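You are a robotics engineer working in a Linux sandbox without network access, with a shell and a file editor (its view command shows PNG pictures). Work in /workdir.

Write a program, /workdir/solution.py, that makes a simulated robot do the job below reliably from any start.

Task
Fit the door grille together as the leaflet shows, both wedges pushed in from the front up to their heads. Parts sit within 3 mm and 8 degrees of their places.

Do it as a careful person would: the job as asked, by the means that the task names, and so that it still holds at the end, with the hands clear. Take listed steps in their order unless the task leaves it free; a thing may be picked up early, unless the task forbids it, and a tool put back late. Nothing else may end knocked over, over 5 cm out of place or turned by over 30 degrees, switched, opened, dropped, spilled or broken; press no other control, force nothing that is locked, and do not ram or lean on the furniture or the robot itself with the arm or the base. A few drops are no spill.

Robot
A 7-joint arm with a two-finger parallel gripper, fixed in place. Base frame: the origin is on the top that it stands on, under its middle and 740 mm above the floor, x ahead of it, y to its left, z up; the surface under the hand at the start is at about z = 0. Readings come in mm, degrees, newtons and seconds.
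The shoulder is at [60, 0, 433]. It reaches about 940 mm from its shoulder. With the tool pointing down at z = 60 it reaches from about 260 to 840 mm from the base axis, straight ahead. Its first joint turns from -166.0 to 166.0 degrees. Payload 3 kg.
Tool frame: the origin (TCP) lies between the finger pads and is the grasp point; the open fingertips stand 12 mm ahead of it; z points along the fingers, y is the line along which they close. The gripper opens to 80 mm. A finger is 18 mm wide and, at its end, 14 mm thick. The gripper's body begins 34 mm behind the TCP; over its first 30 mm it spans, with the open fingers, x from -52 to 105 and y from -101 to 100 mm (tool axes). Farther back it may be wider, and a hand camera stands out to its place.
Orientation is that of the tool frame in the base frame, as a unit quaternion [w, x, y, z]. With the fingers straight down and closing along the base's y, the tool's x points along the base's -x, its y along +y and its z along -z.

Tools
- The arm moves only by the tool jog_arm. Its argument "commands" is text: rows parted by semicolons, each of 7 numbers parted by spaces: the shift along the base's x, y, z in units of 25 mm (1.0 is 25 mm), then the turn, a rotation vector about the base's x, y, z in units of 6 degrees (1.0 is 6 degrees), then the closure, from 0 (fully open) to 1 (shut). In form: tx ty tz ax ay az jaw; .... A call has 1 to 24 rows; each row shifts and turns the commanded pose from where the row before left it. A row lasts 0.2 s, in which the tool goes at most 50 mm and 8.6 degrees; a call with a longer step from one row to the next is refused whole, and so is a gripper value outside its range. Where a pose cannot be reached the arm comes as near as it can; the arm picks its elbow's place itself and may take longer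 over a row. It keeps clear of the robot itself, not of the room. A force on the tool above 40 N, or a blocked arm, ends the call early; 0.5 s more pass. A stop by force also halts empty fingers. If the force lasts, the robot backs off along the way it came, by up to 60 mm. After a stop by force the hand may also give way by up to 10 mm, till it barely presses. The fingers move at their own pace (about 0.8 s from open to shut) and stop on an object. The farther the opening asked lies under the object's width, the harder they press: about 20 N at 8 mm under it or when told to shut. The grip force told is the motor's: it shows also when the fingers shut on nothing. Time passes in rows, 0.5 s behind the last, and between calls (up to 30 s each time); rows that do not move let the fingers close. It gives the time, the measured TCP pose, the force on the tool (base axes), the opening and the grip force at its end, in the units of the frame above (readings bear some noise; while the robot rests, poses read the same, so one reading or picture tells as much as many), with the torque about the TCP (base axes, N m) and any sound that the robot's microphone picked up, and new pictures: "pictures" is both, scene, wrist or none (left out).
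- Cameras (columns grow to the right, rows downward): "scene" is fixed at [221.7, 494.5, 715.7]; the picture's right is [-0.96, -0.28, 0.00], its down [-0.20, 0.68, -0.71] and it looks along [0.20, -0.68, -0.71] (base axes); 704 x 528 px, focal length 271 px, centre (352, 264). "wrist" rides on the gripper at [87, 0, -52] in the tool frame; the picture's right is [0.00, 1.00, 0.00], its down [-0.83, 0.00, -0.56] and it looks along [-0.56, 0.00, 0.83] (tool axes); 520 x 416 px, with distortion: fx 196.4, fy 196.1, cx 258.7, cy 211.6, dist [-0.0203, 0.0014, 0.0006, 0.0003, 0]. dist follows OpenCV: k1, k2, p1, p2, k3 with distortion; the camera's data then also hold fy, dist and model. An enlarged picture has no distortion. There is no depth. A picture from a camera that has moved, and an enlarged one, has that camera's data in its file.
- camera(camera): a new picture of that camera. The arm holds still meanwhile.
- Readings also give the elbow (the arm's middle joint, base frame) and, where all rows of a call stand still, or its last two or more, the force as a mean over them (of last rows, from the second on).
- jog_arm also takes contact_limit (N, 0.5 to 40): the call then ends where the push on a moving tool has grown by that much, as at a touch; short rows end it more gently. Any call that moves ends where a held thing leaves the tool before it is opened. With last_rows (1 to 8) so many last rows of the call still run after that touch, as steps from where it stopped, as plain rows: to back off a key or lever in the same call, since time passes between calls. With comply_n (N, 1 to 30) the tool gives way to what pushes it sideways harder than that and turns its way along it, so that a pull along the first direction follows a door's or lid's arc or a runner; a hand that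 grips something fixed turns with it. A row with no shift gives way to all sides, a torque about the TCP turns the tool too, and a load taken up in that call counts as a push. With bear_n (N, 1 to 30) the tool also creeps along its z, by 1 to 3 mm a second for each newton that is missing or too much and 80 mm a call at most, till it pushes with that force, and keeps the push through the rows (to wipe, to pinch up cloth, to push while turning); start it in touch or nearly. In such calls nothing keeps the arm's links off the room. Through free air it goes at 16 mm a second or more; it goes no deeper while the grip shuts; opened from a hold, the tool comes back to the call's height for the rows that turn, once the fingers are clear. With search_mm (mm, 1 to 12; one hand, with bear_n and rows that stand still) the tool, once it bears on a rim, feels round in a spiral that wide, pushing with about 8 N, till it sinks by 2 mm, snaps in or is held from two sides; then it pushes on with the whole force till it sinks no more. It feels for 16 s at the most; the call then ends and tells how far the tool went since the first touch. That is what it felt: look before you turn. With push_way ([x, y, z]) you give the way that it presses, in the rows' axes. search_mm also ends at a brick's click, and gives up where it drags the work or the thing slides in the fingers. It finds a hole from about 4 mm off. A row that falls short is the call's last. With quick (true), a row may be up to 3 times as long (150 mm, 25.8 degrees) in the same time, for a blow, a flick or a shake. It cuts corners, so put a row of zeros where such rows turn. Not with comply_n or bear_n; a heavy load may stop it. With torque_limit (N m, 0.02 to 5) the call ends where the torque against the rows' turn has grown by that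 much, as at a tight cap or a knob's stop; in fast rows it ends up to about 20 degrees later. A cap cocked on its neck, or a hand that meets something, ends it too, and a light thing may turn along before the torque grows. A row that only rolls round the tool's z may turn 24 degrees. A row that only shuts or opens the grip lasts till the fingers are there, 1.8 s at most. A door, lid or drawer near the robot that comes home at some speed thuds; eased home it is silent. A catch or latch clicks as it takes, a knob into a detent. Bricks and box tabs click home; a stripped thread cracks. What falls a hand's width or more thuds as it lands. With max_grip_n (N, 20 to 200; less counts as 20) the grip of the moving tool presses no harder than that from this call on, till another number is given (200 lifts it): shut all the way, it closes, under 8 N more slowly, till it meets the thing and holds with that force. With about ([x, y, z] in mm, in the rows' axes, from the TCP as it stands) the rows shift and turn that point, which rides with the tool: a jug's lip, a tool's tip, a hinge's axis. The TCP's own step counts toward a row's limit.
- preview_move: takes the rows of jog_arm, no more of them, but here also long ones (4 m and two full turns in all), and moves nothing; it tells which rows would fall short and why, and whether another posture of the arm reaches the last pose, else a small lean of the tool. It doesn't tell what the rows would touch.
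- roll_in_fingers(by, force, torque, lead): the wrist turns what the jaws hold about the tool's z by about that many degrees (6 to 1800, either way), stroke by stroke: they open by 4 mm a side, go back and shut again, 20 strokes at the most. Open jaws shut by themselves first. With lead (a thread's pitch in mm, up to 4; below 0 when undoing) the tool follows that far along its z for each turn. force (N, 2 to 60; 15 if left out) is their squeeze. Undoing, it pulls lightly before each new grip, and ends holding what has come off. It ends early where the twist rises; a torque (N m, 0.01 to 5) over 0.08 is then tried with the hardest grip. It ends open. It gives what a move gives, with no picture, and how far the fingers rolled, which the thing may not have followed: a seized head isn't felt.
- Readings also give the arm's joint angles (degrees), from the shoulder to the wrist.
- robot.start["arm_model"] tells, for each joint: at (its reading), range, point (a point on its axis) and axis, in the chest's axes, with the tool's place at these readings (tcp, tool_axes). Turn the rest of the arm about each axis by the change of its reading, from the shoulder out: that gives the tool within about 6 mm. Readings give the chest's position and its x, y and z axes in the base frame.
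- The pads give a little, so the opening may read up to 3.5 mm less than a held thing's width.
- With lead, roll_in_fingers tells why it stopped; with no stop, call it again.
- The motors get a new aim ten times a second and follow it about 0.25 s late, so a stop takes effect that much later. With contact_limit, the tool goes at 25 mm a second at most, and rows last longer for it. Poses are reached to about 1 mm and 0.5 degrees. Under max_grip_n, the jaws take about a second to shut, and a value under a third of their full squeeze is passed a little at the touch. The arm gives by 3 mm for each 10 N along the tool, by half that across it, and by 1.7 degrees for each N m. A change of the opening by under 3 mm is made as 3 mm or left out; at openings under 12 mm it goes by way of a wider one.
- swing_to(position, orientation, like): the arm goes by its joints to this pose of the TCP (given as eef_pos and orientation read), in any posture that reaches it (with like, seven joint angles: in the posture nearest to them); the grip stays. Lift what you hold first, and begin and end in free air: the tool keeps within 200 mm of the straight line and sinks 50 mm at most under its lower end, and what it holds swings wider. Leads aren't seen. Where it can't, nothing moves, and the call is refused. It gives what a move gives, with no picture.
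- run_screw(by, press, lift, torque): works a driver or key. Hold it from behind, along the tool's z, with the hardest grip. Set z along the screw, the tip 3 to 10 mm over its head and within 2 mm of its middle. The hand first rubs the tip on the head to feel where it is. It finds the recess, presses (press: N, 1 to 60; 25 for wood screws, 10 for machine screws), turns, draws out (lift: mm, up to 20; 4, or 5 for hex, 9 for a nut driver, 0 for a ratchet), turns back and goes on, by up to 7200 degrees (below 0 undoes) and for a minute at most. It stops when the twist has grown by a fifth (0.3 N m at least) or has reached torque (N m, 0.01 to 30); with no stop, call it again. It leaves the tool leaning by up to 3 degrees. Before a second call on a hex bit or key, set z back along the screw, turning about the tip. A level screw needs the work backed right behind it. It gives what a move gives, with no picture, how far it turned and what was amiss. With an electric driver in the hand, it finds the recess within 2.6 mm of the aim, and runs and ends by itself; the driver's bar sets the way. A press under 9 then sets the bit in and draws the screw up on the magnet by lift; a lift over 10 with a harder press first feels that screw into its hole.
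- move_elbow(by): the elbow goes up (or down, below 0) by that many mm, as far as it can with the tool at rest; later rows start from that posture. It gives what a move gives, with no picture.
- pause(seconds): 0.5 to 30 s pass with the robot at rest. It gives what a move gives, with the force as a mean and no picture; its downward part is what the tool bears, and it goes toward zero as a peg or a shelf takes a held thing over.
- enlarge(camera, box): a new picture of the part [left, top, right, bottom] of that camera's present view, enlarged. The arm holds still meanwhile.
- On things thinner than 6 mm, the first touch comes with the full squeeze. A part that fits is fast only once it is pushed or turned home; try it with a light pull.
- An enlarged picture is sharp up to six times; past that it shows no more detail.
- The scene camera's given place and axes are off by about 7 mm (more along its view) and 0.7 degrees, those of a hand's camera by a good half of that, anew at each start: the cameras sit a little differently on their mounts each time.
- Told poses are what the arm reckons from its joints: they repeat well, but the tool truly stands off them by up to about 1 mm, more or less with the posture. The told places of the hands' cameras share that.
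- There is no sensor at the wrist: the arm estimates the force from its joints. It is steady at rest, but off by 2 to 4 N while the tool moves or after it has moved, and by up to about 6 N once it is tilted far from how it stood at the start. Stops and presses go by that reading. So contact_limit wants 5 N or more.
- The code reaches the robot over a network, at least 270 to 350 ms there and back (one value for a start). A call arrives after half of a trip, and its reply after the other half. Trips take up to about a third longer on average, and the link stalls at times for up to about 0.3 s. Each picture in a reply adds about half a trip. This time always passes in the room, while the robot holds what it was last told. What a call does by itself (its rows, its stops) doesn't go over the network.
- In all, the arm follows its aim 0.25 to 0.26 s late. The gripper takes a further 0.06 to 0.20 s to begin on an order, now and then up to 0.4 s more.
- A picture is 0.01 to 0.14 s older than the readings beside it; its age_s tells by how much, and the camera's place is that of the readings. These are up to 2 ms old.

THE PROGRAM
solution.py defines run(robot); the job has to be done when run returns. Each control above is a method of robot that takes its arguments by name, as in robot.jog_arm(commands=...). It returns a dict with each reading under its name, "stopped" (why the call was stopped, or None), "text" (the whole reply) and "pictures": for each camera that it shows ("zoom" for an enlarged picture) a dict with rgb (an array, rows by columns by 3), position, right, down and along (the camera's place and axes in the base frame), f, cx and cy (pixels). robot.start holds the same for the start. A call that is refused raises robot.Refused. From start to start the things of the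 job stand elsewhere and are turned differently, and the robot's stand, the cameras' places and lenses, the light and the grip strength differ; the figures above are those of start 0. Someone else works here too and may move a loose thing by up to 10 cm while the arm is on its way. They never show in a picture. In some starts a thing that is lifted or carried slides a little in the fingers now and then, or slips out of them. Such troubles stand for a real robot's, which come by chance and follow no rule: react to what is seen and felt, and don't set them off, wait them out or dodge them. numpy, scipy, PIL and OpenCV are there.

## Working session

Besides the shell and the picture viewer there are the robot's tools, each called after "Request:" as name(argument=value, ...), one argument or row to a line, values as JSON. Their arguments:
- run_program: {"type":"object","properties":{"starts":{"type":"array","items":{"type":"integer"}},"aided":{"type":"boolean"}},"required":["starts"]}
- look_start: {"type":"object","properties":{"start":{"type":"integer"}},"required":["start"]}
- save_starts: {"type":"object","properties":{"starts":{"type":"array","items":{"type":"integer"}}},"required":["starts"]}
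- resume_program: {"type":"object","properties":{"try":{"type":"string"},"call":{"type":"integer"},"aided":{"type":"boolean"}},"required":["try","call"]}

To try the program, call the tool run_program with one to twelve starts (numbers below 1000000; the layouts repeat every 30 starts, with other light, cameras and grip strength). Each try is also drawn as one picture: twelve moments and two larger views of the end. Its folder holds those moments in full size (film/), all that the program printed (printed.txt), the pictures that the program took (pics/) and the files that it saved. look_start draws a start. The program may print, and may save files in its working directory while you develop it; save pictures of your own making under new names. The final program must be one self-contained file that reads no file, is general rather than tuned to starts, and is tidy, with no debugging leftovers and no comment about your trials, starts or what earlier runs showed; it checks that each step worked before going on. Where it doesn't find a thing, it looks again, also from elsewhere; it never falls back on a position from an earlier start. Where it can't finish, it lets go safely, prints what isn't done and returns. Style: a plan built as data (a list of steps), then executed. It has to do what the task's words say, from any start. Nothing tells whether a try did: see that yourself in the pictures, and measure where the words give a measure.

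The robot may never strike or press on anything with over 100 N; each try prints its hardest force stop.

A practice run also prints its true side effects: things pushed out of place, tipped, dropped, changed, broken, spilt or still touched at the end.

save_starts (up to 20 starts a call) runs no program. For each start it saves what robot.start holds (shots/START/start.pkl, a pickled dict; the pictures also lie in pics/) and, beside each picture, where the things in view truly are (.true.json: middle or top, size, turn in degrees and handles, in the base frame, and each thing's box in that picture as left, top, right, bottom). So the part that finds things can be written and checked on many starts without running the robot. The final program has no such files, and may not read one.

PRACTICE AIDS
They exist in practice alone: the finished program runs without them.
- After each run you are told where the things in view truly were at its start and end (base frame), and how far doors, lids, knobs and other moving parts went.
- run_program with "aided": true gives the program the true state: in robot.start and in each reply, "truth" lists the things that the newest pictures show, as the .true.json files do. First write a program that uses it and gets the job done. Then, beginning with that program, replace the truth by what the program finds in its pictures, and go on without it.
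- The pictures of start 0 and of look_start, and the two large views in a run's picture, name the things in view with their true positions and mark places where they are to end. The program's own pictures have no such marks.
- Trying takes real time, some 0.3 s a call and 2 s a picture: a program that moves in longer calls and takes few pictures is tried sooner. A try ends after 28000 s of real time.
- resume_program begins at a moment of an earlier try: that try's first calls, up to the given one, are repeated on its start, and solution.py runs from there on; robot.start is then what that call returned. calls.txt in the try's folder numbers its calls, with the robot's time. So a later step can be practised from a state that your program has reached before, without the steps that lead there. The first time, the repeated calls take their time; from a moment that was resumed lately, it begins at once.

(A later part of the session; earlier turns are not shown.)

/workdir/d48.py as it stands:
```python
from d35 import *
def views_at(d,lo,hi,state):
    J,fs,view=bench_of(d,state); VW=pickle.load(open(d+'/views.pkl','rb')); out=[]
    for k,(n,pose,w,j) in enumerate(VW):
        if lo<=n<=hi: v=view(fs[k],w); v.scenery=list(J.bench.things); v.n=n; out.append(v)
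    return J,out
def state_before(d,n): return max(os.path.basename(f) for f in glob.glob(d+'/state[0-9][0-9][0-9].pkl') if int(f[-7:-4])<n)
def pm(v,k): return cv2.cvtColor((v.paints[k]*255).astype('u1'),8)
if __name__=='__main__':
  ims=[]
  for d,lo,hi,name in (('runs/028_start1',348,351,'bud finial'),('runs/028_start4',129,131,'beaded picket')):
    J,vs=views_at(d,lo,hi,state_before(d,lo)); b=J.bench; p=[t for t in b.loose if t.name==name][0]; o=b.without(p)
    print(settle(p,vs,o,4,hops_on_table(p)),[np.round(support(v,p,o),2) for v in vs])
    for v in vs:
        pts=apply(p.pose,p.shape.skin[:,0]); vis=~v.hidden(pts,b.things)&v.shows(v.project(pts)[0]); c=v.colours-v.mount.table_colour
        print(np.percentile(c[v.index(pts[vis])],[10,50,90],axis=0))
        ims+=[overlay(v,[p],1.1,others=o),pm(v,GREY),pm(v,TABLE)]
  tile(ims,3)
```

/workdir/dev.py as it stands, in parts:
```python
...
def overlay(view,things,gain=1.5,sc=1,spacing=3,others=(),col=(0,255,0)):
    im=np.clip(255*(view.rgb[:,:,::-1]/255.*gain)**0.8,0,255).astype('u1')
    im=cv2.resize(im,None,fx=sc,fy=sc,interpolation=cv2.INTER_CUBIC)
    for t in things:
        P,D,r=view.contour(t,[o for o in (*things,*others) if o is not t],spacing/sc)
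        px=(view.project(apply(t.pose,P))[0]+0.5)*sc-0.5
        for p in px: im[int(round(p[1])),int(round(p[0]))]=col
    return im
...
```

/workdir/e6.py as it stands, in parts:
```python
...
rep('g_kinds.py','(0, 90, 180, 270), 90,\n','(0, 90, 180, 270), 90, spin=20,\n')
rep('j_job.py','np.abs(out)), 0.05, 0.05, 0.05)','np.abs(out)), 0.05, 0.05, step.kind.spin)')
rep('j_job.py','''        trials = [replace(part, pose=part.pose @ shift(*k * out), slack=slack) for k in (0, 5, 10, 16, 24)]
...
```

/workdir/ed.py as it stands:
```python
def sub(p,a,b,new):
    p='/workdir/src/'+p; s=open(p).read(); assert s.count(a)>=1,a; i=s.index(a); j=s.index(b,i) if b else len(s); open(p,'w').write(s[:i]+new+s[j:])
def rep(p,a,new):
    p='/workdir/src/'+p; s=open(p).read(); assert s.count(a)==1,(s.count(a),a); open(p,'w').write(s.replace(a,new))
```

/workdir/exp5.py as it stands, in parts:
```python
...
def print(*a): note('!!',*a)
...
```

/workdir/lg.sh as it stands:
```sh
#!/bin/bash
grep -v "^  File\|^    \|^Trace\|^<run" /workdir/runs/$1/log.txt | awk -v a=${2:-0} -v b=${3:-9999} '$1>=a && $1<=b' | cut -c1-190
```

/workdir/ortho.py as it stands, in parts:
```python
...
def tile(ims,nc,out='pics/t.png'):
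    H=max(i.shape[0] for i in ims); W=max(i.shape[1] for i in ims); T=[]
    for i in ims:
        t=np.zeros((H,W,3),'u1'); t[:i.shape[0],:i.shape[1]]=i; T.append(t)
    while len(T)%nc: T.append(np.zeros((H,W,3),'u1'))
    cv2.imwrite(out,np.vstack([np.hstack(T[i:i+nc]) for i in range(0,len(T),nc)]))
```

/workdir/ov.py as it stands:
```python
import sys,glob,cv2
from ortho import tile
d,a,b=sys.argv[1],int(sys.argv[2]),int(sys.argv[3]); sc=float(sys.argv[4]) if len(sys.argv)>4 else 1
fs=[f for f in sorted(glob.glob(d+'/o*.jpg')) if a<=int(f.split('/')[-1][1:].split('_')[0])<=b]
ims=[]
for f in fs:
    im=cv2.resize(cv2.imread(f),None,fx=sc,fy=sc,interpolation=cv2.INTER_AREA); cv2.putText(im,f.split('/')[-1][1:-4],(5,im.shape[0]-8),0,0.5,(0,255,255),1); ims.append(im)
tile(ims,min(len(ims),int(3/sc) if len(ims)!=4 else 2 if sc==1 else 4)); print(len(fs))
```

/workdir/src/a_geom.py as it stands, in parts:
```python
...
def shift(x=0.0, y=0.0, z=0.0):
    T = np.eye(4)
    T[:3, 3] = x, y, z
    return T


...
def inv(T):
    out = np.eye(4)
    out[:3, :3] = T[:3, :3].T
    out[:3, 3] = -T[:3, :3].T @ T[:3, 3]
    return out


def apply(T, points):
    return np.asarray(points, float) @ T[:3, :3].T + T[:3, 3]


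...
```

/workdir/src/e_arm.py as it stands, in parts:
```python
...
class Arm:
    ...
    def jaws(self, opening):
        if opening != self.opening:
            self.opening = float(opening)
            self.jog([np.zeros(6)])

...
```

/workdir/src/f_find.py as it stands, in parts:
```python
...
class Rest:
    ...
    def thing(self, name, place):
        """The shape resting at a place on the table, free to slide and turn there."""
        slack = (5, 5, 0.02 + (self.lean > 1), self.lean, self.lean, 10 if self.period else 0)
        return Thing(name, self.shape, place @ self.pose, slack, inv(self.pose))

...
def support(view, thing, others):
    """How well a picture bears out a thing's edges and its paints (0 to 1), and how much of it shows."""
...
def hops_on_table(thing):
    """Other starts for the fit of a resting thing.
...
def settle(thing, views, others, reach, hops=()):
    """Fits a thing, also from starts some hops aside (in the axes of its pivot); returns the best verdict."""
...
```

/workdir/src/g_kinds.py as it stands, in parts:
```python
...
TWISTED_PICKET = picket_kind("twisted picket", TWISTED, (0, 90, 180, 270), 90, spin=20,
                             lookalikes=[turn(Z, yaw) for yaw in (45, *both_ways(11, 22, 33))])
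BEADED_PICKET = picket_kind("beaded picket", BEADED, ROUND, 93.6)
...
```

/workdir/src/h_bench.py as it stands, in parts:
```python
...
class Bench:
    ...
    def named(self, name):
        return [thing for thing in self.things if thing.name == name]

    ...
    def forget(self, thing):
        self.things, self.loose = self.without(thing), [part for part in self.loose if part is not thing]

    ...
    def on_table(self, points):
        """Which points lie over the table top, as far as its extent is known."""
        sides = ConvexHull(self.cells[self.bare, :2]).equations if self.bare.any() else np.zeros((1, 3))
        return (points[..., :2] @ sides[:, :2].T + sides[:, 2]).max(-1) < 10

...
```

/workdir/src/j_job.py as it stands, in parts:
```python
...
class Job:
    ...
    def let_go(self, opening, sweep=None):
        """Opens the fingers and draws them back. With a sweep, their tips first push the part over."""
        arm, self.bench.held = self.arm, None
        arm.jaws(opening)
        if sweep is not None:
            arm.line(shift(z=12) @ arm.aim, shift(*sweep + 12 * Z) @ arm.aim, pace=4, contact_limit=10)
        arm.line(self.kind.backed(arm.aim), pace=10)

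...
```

Request:
run_program(
  starts=[13,15,18,16,19,12],
  aided=true,
)

```text
start 13: the program ran to its end; ended at 922 s after 284 calls; force stops 0; side effects: picket was dropped, not set down; rail mid was dropped, not set down; picture: runs/036_start13/film.png
truly, at the start (base frame, mm): twisted picket middle [815.0, 10.0, 95.0], turned 180.0 degrees; ball finial middle [260.0, -120.0, 21.0], turned -140.0 degrees; beaded picket middle [705.0, 10.0, 95.0], turned -180.0 degrees; bud finial middle [295.0, 240.0, 22.0], turned -165.0 degrees; twisted picket middle [760.0, 10.0, 95.0], turned 180.0 degrees; ball finial middle [270.0, 2.0, 21.0], turned 145.0 degrees; copper ring middle [790.0, 170.0, 29.0], turned 180.0 degrees; copper ring middle [790.0, 110.0, 29.0], turned 180.0 degrees; copper ring middle [710.0, 170.0, 29.0], turned 180.0 degrees; copper ring middle [710.0, 110.0, 29.0], turned 180.0 degrees; slotted rail middle [497.0, 139.0, 16.0], turned -167.0 degrees; cap rail middle [470.0, 207.0, 16.0], turned 180.0 degrees; brass wedge middle [294.0, 152.0, 10.0], turned 167.0 degrees; brass wedge middle [203.0, 234.0, 10.0], turned -175.0 degrees
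truly, at the end (base frame, mm): twisted picket middle [420.0, 45.0, 99.0], turned 75.0 degrees; ball finial middle [260.0, -120.0, 21.0], turned -140.0 degrees; beaded picket middle [458.0, 17.0, 35.0], turned -8.0 degrees; bud finial middle [295.0, 240.0, 22.0], turned -165.0 degrees; twisted picket middle [520.0, 45.0, 99.0], turned -178.0 degrees; ball finial middle [270.0, 2.0, 21.0], turned 145.0 degrees; copper ring middle [790.0, 170.0, 29.0], turned 180.0 degrees; copper ring middle [790.0, 110.0, 29.0], turned 180.0 degrees; copper ring middle [710.0, 170.0, 29.0], turned 180.0 degrees; copper ring middle [710.0, 110.0, 29.0], turned 180.0 degrees; slotted rail middle [451.0, 265.0, 4.0], turned 0.0 degrees; cap rail middle [470.0, 207.0, 16.0], turned 180.0 degrees; brass wedge middle [294.0, 152.0, 10.0], turned 167.0 degrees; brass wedge middle [203.0, 234.0, 10.0], turned -175.0 degrees; chain middle [945.0, -240.0, 25.0], turned -171.0 degrees; leaflet middle [538.0, -160.0, 133.0], turned 173.0 degrees
284 921s EXC SystemError('cpu')
5 setbacks 2 fitted; t 921.4 cpu 1141 MB 392

start 15: the program ran to its end; ended at 1320 s after 388 calls; force stops 1, the hardest at 40 N; side effects: none; picture: runs/036_start15/film.png
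truly, at the start (base frame, mm): twisted picket middle [815.0, 10.0, 95.0], turned 180.0 degrees; ball finial middle [232.0, -86.0, 21.0], turned -44.0 degrees; beaded picket middle [705.0, 10.0, 95.0], turned -180.0 degrees; bud finial middle [489.0, -74.0, 22.0], turned -44.0 degrees; twisted picket middle [760.0, 10.0, 95.0], turned 180.0 degrees; ball finial middle [379.0, -61.0, 21.0], turned -36.0 degrees; copper ring middle [790.0, 170.0, 29.0], turned 180.0 degrees; copper ring middle [790.0, 110.0, 29.0], turned 180.0 degrees; copper ring middle [710.0, 170.0, 29.0], turned 180.0 degrees; copper ring middle [710.0, 110.0, 29.0], turned 180.0 degrees; slotted rail middle [399.0, 126.0, 15.0], turned -176.0 degrees; cap rail middle [470.0, 207.0, 16.0], turned 180.0 degrees; brass wedge middle [237.0, 252.0, 10.0], turned 143.0 degrees; brass wedge middle [218.0, 159.0, 10.0], turned 162.0 degrees
truly, at the end (base frame, mm): twisted picket middle [520.0, 45.0, 99.0], turned -180.0 degrees; ball finial middle [232.0, -86.0, 21.0], turned -44.0 degrees; beaded picket middle [705.0, 10.0, 95.0], turned -180.0 degrees; bud finial middle [490.0, -76.0, 22.0], turned -44.0 degrees; twisted picket middle [470.0, -53.0, 7.0], turned 111.0 degrees; ball finial middle [377.0, -59.0, 21.0], turned -38.0 degrees; copper ring middle [790.0, 170.0, 29.0], turned 180.0 degrees; copper ring middle [790.0, 110.0, 29.0], turned 180.0 degrees; copper ring middle [710.0, 170.0, 29.0], turned 180.0 degrees; copper ring middle [710.0, 110.0, 29.0], turned 180.0 degrees; slotted rail middle [414.0, 265.0, 4.0], turned 177.0 degrees; cap rail middle [470.0, 207.0, 16.0], turned -180.0 degrees; brass wedge middle [237.0, 252.0, 10.0], turned 143.0 degrees; brass wedge middle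 [218.0, 159.0, 10.0], turned 162.0 degrees; leaflet middle [579.0, -205.0, 133.0], turned -178.0 degrees
6 setbacks 1 fitted; t 1319.5 cpu 651 MB 312

start 18: the program ran to its end; ended at 727 s after 286 calls; force stops 0; side effects: none; picture: runs/036_start18/film.png
truly, at the start (base frame, mm): twisted picket middle [442.0, -710.0, 95.0], turned 135.0 degrees; ball finial middle [119.0, -453.0, 21.0], turned -141.0 degrees; beaded picket middle [364.0, -633.0, 95.0], turned 135.0 degrees; bud finial middle [10.0, -301.0, 22.0], turned 110.0 degrees; twisted picket middle [403.0, -672.0, 95.0], turned 135.0 degrees; ball finial middle [113.0, -211.0, 21.0], turned -107.0 degrees; copper ring middle [538.0, -580.0, 29.0], turned 135.0 degrees; copper ring middle [495.0, -622.0, 29.0], turned 135.0 degrees; copper ring middle [481.0, -523.0, 29.0], turned 135.0 degrees; copper ring middle [439.0, -566.0, 29.0], turned 135.0 degrees; slotted rail middle [292.0, -372.0, 16.0], turned 135.0 degrees; cap rail middle [334.0, -332.0, 16.0], turned 133.0 degrees; brass wedge middle [242.0, -204.0, 10.0], turned 103.0 degrees; brass wedge middle [34.0, -158.0, 10.0], turned 104.0 degrees; leaflet middle [8.0, -592.0, 133.0], turned 149.0 degrees
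truly, at the end (base frame, mm): twisted picket middle [188.0, -406.0, 99.0], turned 42.0 degrees; ball finial middle [119.0, -453.0, 21.0], turned -141.0 degrees; beaded picket middle [223.0, -442.0, 99.0], turned 147.0 degrees; twisted picket middle [258.0, -477.0, 99.0], turned 135.0 degrees; copper ring middle [538.0, -580.0, 29.0], turned 135.0 degrees; copper ring middle [495.0, -622.0, 29.0], turned 135.0 degrees; copper ring middle [481.0, -523.0, 29.0], turned 135.0 degrees; copper ring middle [439.0, -566.0, 29.0], turned 135.0 degrees; slotted rail middle [402.0, -301.0, 4.0], turned 135.0 degrees; cap rail middle [343.0, -325.0, 16.0], turned 129.0 degrees; brass wedge middle [242.0, -204.0, 10.0], turned 103.0 degrees; leaflet middle [8.0, -592.0, 133.0], turned 149.0 degrees
286 725s EXC SystemError('enough')
4 setbacks 3 fitted; t 725.4 cpu 258 MB 346

start 16: the program ran to its end; ended at 326 s after 86 calls; force stops 0; side effects: none; picture: runs/036_start16/film.png
truly, at the start (base frame, mm): twisted picket middle [442.0, -710.0, 95.0], turned 135.0 degrees; ball finial middle [315.0, -212.0, 21.0], turned -65.0 degrees; beaded picket middle [364.0, -633.0, 95.0], turned 135.0 degrees; bud finial middle [103.0, -420.0, 22.0], turned 10.0 degrees; twisted picket middle [403.0, -672.0, 95.0], turned 135.0 degrees; ball finial middle [212.0, -129.0, 21.0], turned 31.0 degrees; copper ring middle [538.0, -580.0, 29.0], turned 135.0 degrees; copper ring middle [495.0, -622.0, 29.0], turned 135.0 degrees; copper ring middle [481.0, -523.0, 29.0], turned 135.0 degrees; copper ring middle [439.0, -566.0, 29.0], turned 135.0 degrees; slotted rail middle [234.0, -353.0, 10.0], turned 141.0 degrees; cap rail middle [334.0, -330.0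, 16.0], turned 137.0 degrees; brass wedge middle [39.0, -223.0, 10.0], turned 107.0 degrees; brass wedge middle [148.0, -216.0, 10.0], turned 105.0 degrees
truly, at the end (base frame, mm): twisted picket middle [442.0, -710.0, 95.0], turned 135.0 degrees; ball finial middle [315.0, -212.0, 21.0], turned -65.0 degrees; beaded picket middle [364.0, -633.0, 95.0], turned 135.0 degrees; bud finial middle [103.0, -420.0, 22.0], turned 10.0 degrees; twisted picket middle [403.0, -672.0, 95.0], turned 135.0 degrees; ball finial middle [212.0, -129.0, 21.0], turned 31.0 degrees; copper ring middle [538.0, -580.0, 29.0], turned 135.0 degrees; copper ring middle [495.0, -622.0, 29.0], turned 135.0 degrees; copper ring middle [481.0, -523.0, 29.0], turned 135.0 degrees; copper ring middle [439.0, -566.0, 29.0], turned 135.0 degrees; slotted rail middle [234.0, -353.0, 10.0], turned 141.0 degrees; cap rail middle [334.0, -330.0, 16.0], turned 137.0 degrees; brass wedge middle [39.0, -223.0, 10.0], turned 107.0 degrees; brass wedge middle [148.0, -216.0, 10.0], turned 105.0 degrees; leaflet middle [-15.0, -565.0, 133.0], turned 151.0 degrees; chain middle [357.0, -979.0, 25.0], turned 144.0 degrees
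86 326s EXC SystemError('cpu')
0 setbacks 0 fitted; t 325.5 cpu 1154 MB 349

start 19: the program ran to its end; ended at 695 s after 261 calls; force stops 0; side effects: picket was dropped, not set down; picture: runs/036_start19/film.png
truly, at the start (base frame, mm): twisted picket middle [442.0, -710.0, 95.0], turned 135.0 degrees; ball finial middle [219.0, -568.0, 21.0], turned 33.0 degrees; beaded picket middle [364.0, -633.0, 95.0], turned 135.0 degrees; bud finial middle [185.0, -329.0, 22.0], turned -97.0 degrees; twisted picket middle [403.0, -672.0, 95.0], turned 135.0 degrees; ball finial middle [-45.0, -200.0, 21.0], turned 55.0 degrees; copper ring middle [538.0, -580.0, 29.0], turned 135.0 degrees; copper ring middle [495.0, -622.0, 29.0], turned 135.0 degrees; copper ring middle [481.0, -523.0, 29.0], turned 135.0 degrees; copper ring middle [439.0, -566.0, 29.0], turned 135.0 degrees; slotted rail middle [292.0, -372.0, 16.0], turned 135.0 degrees; cap rail middle [337.0, -327.0, 16.0], turned 135.0 degrees; brass wedge middle [219.0, -221.0, 10.0], turned 131.0 degrees; brass wedge middle [175.0, -80.0, 10.0], turned 112.0 degrees; leaflet middle [-32.0, -602.0, 133.0], turned 134.0 degrees
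truly, at the end (base frame, mm): twisted picket middle [258.0, -477.0, 99.0], turned 136.0 degrees; ball finial middle [219.0, -568.0, 21.0], turned 33.0 degrees; beaded picket middle [223.0, -442.0, 99.0], turned 136.0 degrees; bud finial middle [192.0, -289.0, 10.0], turned 155.0 degrees; twisted picket middle [188.0, -406.0, 99.0], turned -38.0 degrees; ball finial middle [-45.0, -200.0, 21.0], turned 55.0 degrees; copper ring middle [538.0, -580.0, 29.0], turned 135.0 degrees; copper ring middle [495.0, -622.0, 29.0], turned 135.0 degrees; copper ring middle [481.0, -523.0, 29.0], turned 135.0 degrees; copper ring middle [439.0, -566.0, 29.0], turned 135.0 degrees; slotted rail middle [403.0, -302.0, 4.0], turned 135.0 degrees; cap rail middle [337.0, -327.0, 16.0], turned 135.0 degrees; brass wedge middle [219.0, -221.0, 10.0], turned 131.0 degrees; brass wedge middle [175.0, -80.0, 10.0], turned 112.0 degrees; leaflet middle [-32.0, -602.0, 133.0], turned 134.0 degrees
261 694s EXC SystemError('enough')
4 setbacks 3 fitted; t 694.0 cpu 302 MB 332

start 12: the program ran to its end; ended at 733 s after 215 calls; force stops 0; side effects: rail mid is still touched; picture: runs/036_start12/film.png
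truly, at the start (base frame, mm): twisted picket middle [765.0, -40.0, 95.0], turned 180.0 degrees; ball finial middle [276.0, -82.0, 21.0], turned -29.0 degrees; beaded picket middle [655.0, -40.0, 95.0], turned 180.0 degrees; bud finial middle [390.0, -53.0, 22.0], turned -164.0 degrees; twisted picket middle [710.0, -40.0, 95.0], turned 180.0 degrees; ball finial middle [253.0, 111.0, 21.0], turned 162.0 degrees; copper ring middle [740.0, 120.0, 29.0], turned 180.0 degrees; copper ring middle [740.0, 60.0, 29.0], turned 180.0 degrees; copper ring middle [660.0, 120.0, 29.0], turned 180.0 degrees; copper ring middle [660.0, 60.0, 29.0], turned 180.0 degrees; slotted rail middle [419.0, 79.0, 16.0], turned -179.0 degrees; cap rail middle [420.0, 157.0, 16.0], turned 180.0 degrees; brass wedge middle [209.0, 178.0, 10.0], turned 177.0 degrees; brass wedge middle [252.0, 173.0, 10.0], turned -141.0 degrees; leaflet middle [305.0, -265.0, 133.0], turned -167.0 degrees
truly, at the end (base frame, mm): twisted picket middle [765.0, -40.0, 95.0], turned 180.0 degrees; ball finial middle [276.0, -82.0, 21.0], turned -29.0 degrees; beaded picket middle [655.0, -40.0, 95.0], turned -180.0 degrees; bud finial middle [390.0, -53.0, 22.0], turned -164.0 degrees; twisted picket middle [710.0, -40.0, 95.0], turned 180.0 degrees; ball finial middle [253.0, 111.0, 21.0], turned 162.0 degrees; copper ring middle [740.0, 120.0, 29.0], turned 180.0 degrees; copper ring middle [740.0, 60.0, 29.0], turned 180.0 degrees; copper ring middle [660.0, 120.0, 29.0], turned 180.0 degrees; copper ring middle [660.0, 60.0, 29.0], turned 180.0 degrees; slotted rail middle [698.0, -202.0, 319.0], turned -90.0 degrees; cap rail middle [420.0, 157.0, 16.0], turned 180.0 degrees; brass wedge middle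 [209.0, 178.0, 10.0], turned 177.0 degrees; brass wedge middle [252.0, 173.0, 10.0], turned -141.0 degrees; chain middle [895.0, -290.0, 25.0], turned -171.0 degrees; leaflet middle [333.0, -285.0, 133.0], turned -174.0 degrees
215 732s EXC SystemError('cpu')
3 setbacks 0 fitted; t 732.2 cpu 1287 MB 452
```

```bash
cd /workdir; echo == 16; ./lg.sh 036_start16 0 600 | cut -c1-170 | head -40; echo == 12; ./lg.sh 036_start12 0 600 | cut -c1-170 | head -70
```

```text
== 16
36 76s STEP left twisted picket cpu 72
44 150s  examine twisted picket 0.29 [57 -86 39] TRUE [159 -331 56] tilt 0/115
52 211s  examine twisted picket 0.37 [3.1 -144 7.0] TRUE [80 -334 88] tilt 0/89
71 297s  examine twisted picket PHANTOM [-170 396 38] TRUE [339 171 57] tilt 0/118
86 326s EXC SystemError('cpu')
== 12
40 114s  examine brass wedge 0.71 [211 -183 9.5] TRUE [0.2 1.4 0.5] tilt 0/0
44 131s  examine copper ring 0.75 [-240 -126 29] TRUE [0.5 1.3 -0.3] tilt 0/0
44 131s STEP left twisted picket cpu 85
44 131s TAKE slotted rail [419 77 16] cost 6.2 tilt 0  to [639 -207]
50 152s  confirm slotted rail True 0.82 [0.4 -0.8 -0.1 0 0.4 -0.1] TRUE [0.9 0.7 0.1] tilt 0/0
55 162s  width 23.9
57 166s INJECT slotted rail [-29 -70 390]
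59 169s !! left twisted picket: it has left the fingers
59 169s STEP left twisted picket cpu 91
64 181s  find ['slotte'] slotte [-33 -82 11] TRUE [0.5 2.5 4.4] tilt 155/28
68 202s  find ['slotte'] slotte [-33 -84 15] TRUE [0.7 0.5 0.1] tilt 155/26
68 202s  examine slotted rail 0.79 [-33 -84 15] TRUE [0.7 0.5 0.1] tilt 155/26
68 202s TAKE slotted rail [452 77 15] cost 8.0 tilt 5 makeshift to [648 -198]
72 215s  confirm slotted rail True 0.73 [0 0.4 -0.7 0.3 0 -0.1] TRUE [0.5 -0.1 0.6] tilt 155/26
77 226s  width 24.4
78 227s INJECT slotted rail [-34 -84 39]
80 230s !! left twisted picket: it has left the fingers
80 230s STEP left twisted picket cpu 117
85 238s  find ['slotte'] slotte [-33 -83 12] TRUE [0.9 2.0 1.6] tilt 165/19
89 258s  find ['slotte'] slotte [-32 -83 13] TRUE [1.1 1.5 1.0] tilt 165/16
89 258s  examine slotted rail 0.73 [-32 -83 13] TRUE [1.1 1.5 1.0] tilt 165/16
89 258s TAKE slotted rail [452 76 13] cost 8.1 tilt 4 makeshift to [653 -197]
93 273s  confirm slotted rail True 0.75 [0.1 0.7 0.1 -0.1 0.3 0] TRUE [0.8 0.9 1.1] tilt 165/16
98 284s  width 24.7
108 304s  confirm slotted rail False 0.21 [1.6 3.5 0 0 -0.3 -0.3] TRUE [6.8 6.0 74] tilt 170/0
116 323s  find ['slotte']
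116 323s  examine slotted rail PHANTOM [-240 179 4.0] TRUE [-58 -58 160] tilt 168/0
116 323s !! left twisted picket: it did not stay where it was set down
116 323s STEP left twisted picket cpu 149
122 342s  find ['slotte']
122 342s  find ['slotte']
129 386s  find ['slotte']
129 386s  find ['slotte'] slotte [32 306 12] TRUE [233 45 314] tilt 155/89
140 442s  find ['slotte'] slotte [61 308 274] TRUE [56 31 3.4] tilt 145/34
140 442s  examine slotted rail 0.32 [61 308 274] TRUE [56 31 3.4] tilt 145/34
144 460s REFUSED swing_to it found no way there; nothing moved
162 518s  find ['slotte']
162 518s  find ['slotte']
163 518s REFUSED swing_to it found no way there; nothing moved
168 562s REFUSED swing_to it found no way there; nothing moved
183 597s  find ['slotte']
183 597s  find ['slotte'] slotte [69 147 12] TRUE [350 -124 261] tilt 163/90
189 645s  find ['slotte']
189 645s  examine slotted rail PHANTOM [69 147 12] TRUE [0.9 34 172] tilt 179/90
197 672s  find ['slotte']
197 672s  find ['slotte']
215 732s  find ['slotte']
215 732s EXC SystemError('cpu')
```

```bash
cd /workdir; python ov.py runs/036_start12 89 116 0.75
```

```text
8
```

View /workdir/pics/t.png

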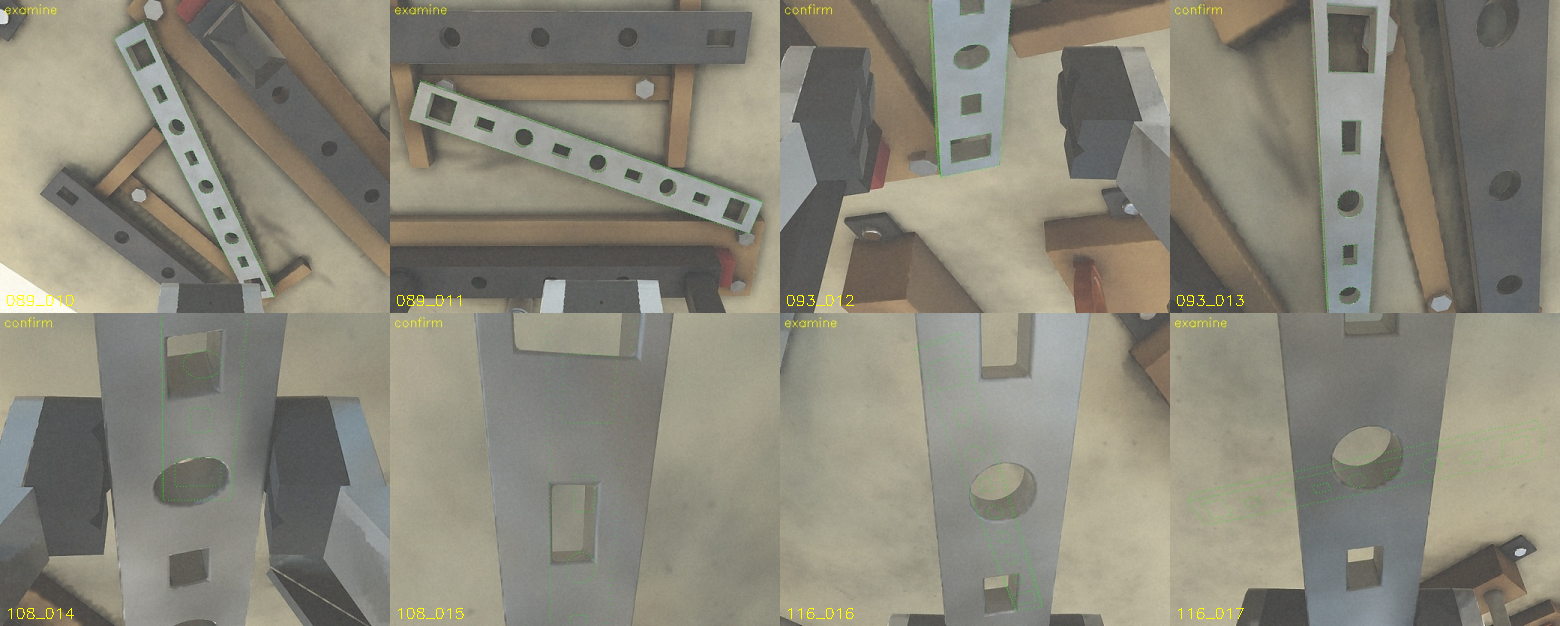

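```bash
cd /workdir; sed -n 96,112p runs/036_start12/calls.txt | cut -c1-330
```

```text
96 280.8 s jog_arm
97 282.2 s jog_arm
98 283.7 s jog_arm
99 286.3 s jog_arm
100 289.5 s swing_to
101 293.4 s swing_to
102 295.4 s jog_arm
103 298.3 s jog_arm
104 299.3 s jog_arm
105 301.9 s jog_arm
106 303.9 s jog_arm
107 304.3 s enlarge
108 304.8 s enlarge
109 311.9 s swing_to
110 313.2 s jog_arm
111 313.5 s enlarge
112 316.2 s jog_arm
```

```bash
cd /workdir; export OMP_NUM_THREADS=1 OPENBLAS_NUM_THREADS=1; cat > e8.py <<'E'
from ed import *
rep('j_job.py','''        arm.jaws(opening)
        if sweep''','''        arm.jaws(min(max(opening, arm.width + 8), 80))
        if sweep''')
E
python e8.py; cat > d73.py <<'E'
from d48 import *
d='runs/036_start16'; J,vs=views_at(d,0,36,'state036.pkl'); b=J.bench; L=inv(b.base)
for t in b.things: print(t.name,apply(L,t.middle).round())
for v in vs: v.scenery=None
for p in list(b.loose):
    if 'picket' in p.name: b.forget(p)
for r in b.named('picket rack'): b.forget(r)
ims=[]
for x in (-345,-290):
    t=TWISTED_PICKET.rests[0].thing('twisted picket',b.base@shift(x,35)); print(b.on_table(t.middle))
    use=[v for v in vs if len(v.hand) and v.n>3 and support(v,t,b.things)[2]>0.3 and abs(v.told[2,3])>100]
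    print(settle(t,use,b.things,4),apply(L,t.middle),[(v.n,np.round(support(v,t,b.things),2)) for v in use])
    ims+=[overlay(v,[t],1.3) for v in use[-3:]]
tile(ims,3)
E
python d73.py
```

```text
stand [ 513. -167.  250.]
frame [ 0.  0. 97.]
leaflet [ 87. 236. 133.]
slotted rail [ 55. -71.  10.]
cap rail [   0. -157.   16.]
beaded picket [-345.   35.   95.]
twisted picket [-290.   35.   95.]
bud finial [100.  69.  22.]
copper ring [-320. -124.   29.]
copper ring [-320.  -64.   29.]
copper ring [-240. -125.   29.]
copper ring [-240.  -65.   29.]
brass wedge [285. -25.   9.]
ball finial [  97. -228.   21.]
ball finial [ 229. -214.   21.]
brass wedge [ 213. -107.    9.]
ring tray [-280.  -95.    7.]
picket rack [-290.   35.   15.]
rail rest [   0. -130.    6.]
True
0.4439867404575175 [-344.69   34.88   95.  ] [(20, array([0.6 , 0.78, 1.  ])), (22, array([0.24, 0.73, 0.54])), (36, array([0.58, 0.85, 1.  ]))]
True
0.4009507861570192 [-289.64   34.7    95.  ] [(12, array([0.15, 0.62, 0.32])), (20, array([0.59, 0.77, 1.  ])), (22, array([0.35, 0.67, 0.86])), (36, array([0.59, 0.85, 1.  ]))]
```

View /workdir/pics/t.png

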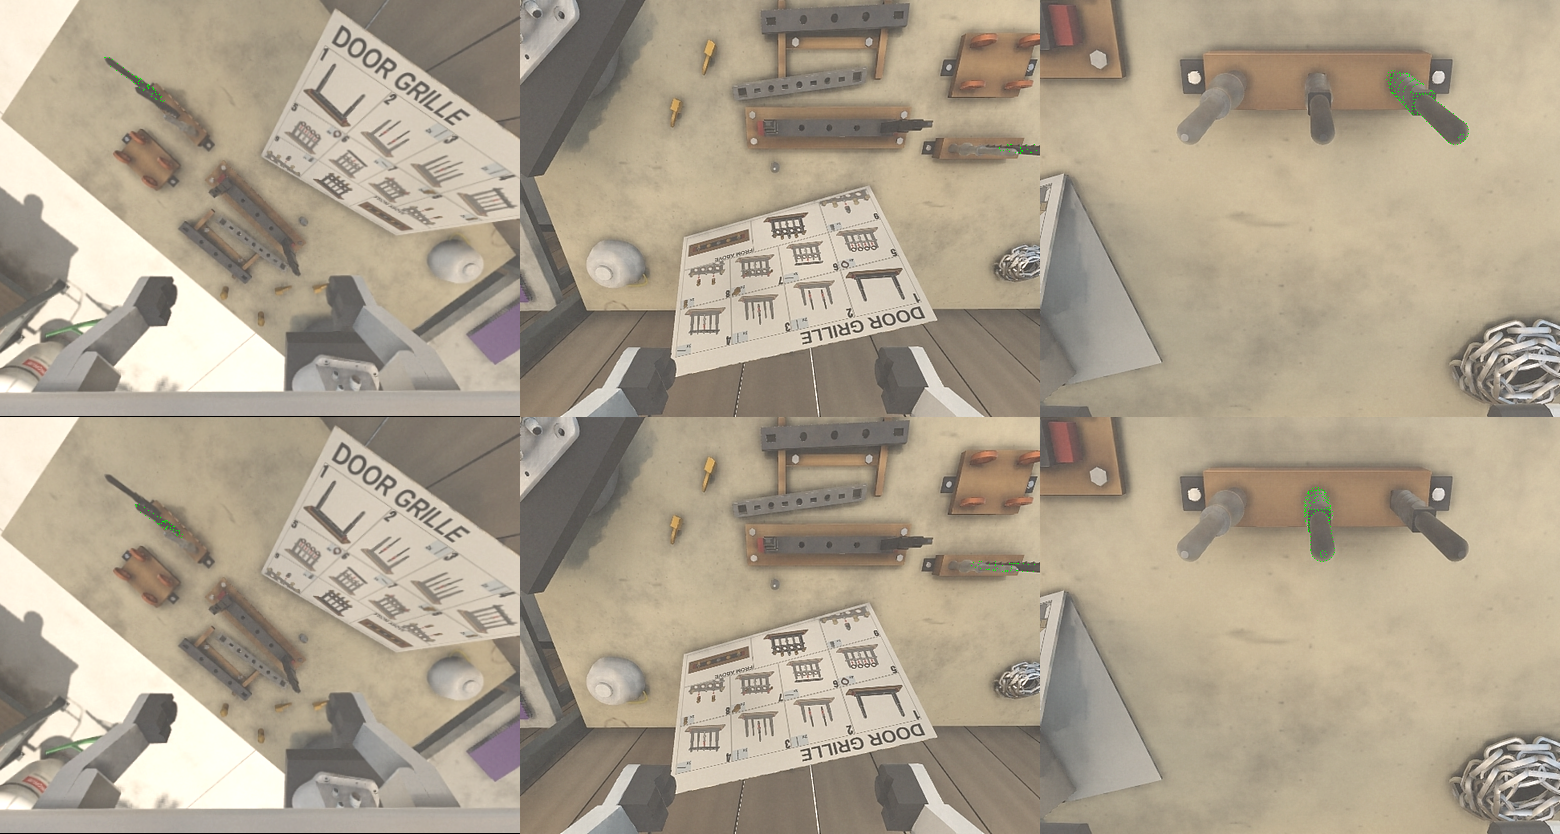

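```bash
cd /workdir; export OMP_NUM_THREADS=1 OPENBLAS_NUM_THREADS=1; cat > d74.py <<'E'
from d48 import *
for d in sys.argv[1:]:
    d='runs/'+d; st=sorted(glob.glob(d+'/state[0-9][0-9][0-9].pkl'))[0]; n=int(st[-7:-4])
    J,vs=views_at(d,0,n,os.path.basename(st)); b=J.bench; L=inv(b.base)
    VW=[v for v in vs if v.n>=22]
    ex=[int(l.split()[0]) for l in open(d+'/log.txt') if 'examine' in l and int(l.split()[0])<=n]
    vs=[v for v in vs if not any(e-3<=v.n<=e for e in ex)]
    for v in vs: v.scenery=None
    cal=[v for v in vs if v.n<20 and 'zoom' in v.name and abs(v.f[0])<600]
    b.things=b.things[:3]; b.loose=[]
    use=cal+[v for v in vs if v.n>22 and 'zoom' in v.name]
    row=[]
    for x in (-345,-290,-235):
        for k in (TWISTED_PICKET,BEADED_PICKET):
            t=k.rests[0].thing(k.name,b.base@shift(x,35)); u=[v for v in use if support(v,t,b.things)[2]>0.3]
            s=settle(t,u,b.things,4,hops_on_table(t)); S=np.array([support(v,t,b.things) for v in u]); row.append('%.2f(%d: %.2f %.2f)'%(s,len(u),*S[:,:2].mean(0)))
    print(d[5:].ljust(12),' | '.join(' '.join(row[i:i+2]) for i in (0,2,4)))
E
python d74.py 036_start16 036_start13 036_start15 036_start18 036_start19 036_start12 035_start0 035_start14 035_start17 034_start1 034_start3 034_start9 034_start10
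```

```text
036_start16  0.49(1: 0.58 0.85) 0.44(1: 0.54 0.82) | 0.45(2: 0.37 0.73) 0.43(2: 0.39 0.79) | 0.19(3: 0.25 0.41) 0.40(3: 0.42 0.49)
036_start13  0.39(1: 0.46 0.85) 0.41(1: 0.49 0.83) | 0.41(2: 0.35 0.78) 0.37(2: 0.35 0.81) | 0.25(2: 0.32 0.60) 0.45(2: 0.56 0.72)
036_start15  0.39(1: 0.47 0.84) 0.39(1: 0.52 0.75) | 0.41(2: 0.34 0.73) 0.41(2: 0.35 0.82) | 0.25(2: 0.32 0.70) 0.50(2: 0.53 0.79)
036_start18  0.47(1: 0.56 0.84) 0.42(1: 0.53 0.80) | 0.40(2: 0.36 0.80) 0.38(2: 0.38 0.80) | 0.23(2: 0.31 0.62) 0.50(2: 0.60 0.74)
036_start19  0.43(1: 0.50 0.85) 0.43(1: 0.54 0.79) | 0.49(1: 0.55 0.89) 0.46(1: 0.56 0.82) | 0.15(3: 0.23 0.43) 0.28(3: 0.38 0.51)
036_start12  0.50(1: 0.59 0.85) 0.48(1: 0.59 0.81) | 0.48(1: 0.55 0.87) 0.42(1: 0.53 0.79) | 0.30(2: 0.40 0.61) 0.53(2: 0.52 0.73)
035_start0   0.48(1: 0.54 0.88) 0.44(1: 0.52 0.85) | 0.45(1: 0.50 0.88) 0.44(1: 0.54 0.83) | 0.27(2: 0.35 0.72) 0.54(2: 0.57 0.80)
035_start14  0.38(1: 0.47 0.82) 0.42(1: 0.52 0.81) | 0.42(2: 0.38 0.66) 0.39(2: 0.37 0.76) | 0.25(2: 0.32 0.64) 0.54(2: 0.61 0.75)
035_start17  0.39(1: 0.53 0.72) 0.37(1: 0.53 0.70) | 0.39(2: 0.35 0.65) 0.39(2: 0.41 0.70) | 0.23(2: 0.34 0.52) 0.44(2: 0.58 0.62)
034_start1   0.48(1: 0.64 0.75) 0.45(1: 0.60 0.75) | 0.41(2: 0.35 0.62) 0.43(1: 0.57 0.75) | 0.30(2: 0.37 0.60) 0.56(2: 0.62 0.72)
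034_start3   0.37(1: 0.45 0.82) 0.42(1: 0.52 0.80) | 0.40(1: 0.47 0.86) 0.41(1: 0.51 0.81) | 0.22(2: 0.30 0.56) 0.41(2: 0.50 0.69)
034_start9   0.41(1: 0.55 0.75) 0.39(1: 0.51 0.76) | 0.43(1: 0.56 0.76) 0.42(1: 0.56 0.74) | 0.21(2: 0.31 0.50) 0.43(2: 0.50 0.67)
034_start10  0.42(1: 0.53 0.78) 0.37(1: 0.49 0.74) | 0.33(2: 0.32 0.64) 0.31(1: 0.45 0.69) | 0.19(2: 0.28 0.52) 0.48(2: 0.57 0.69)
```

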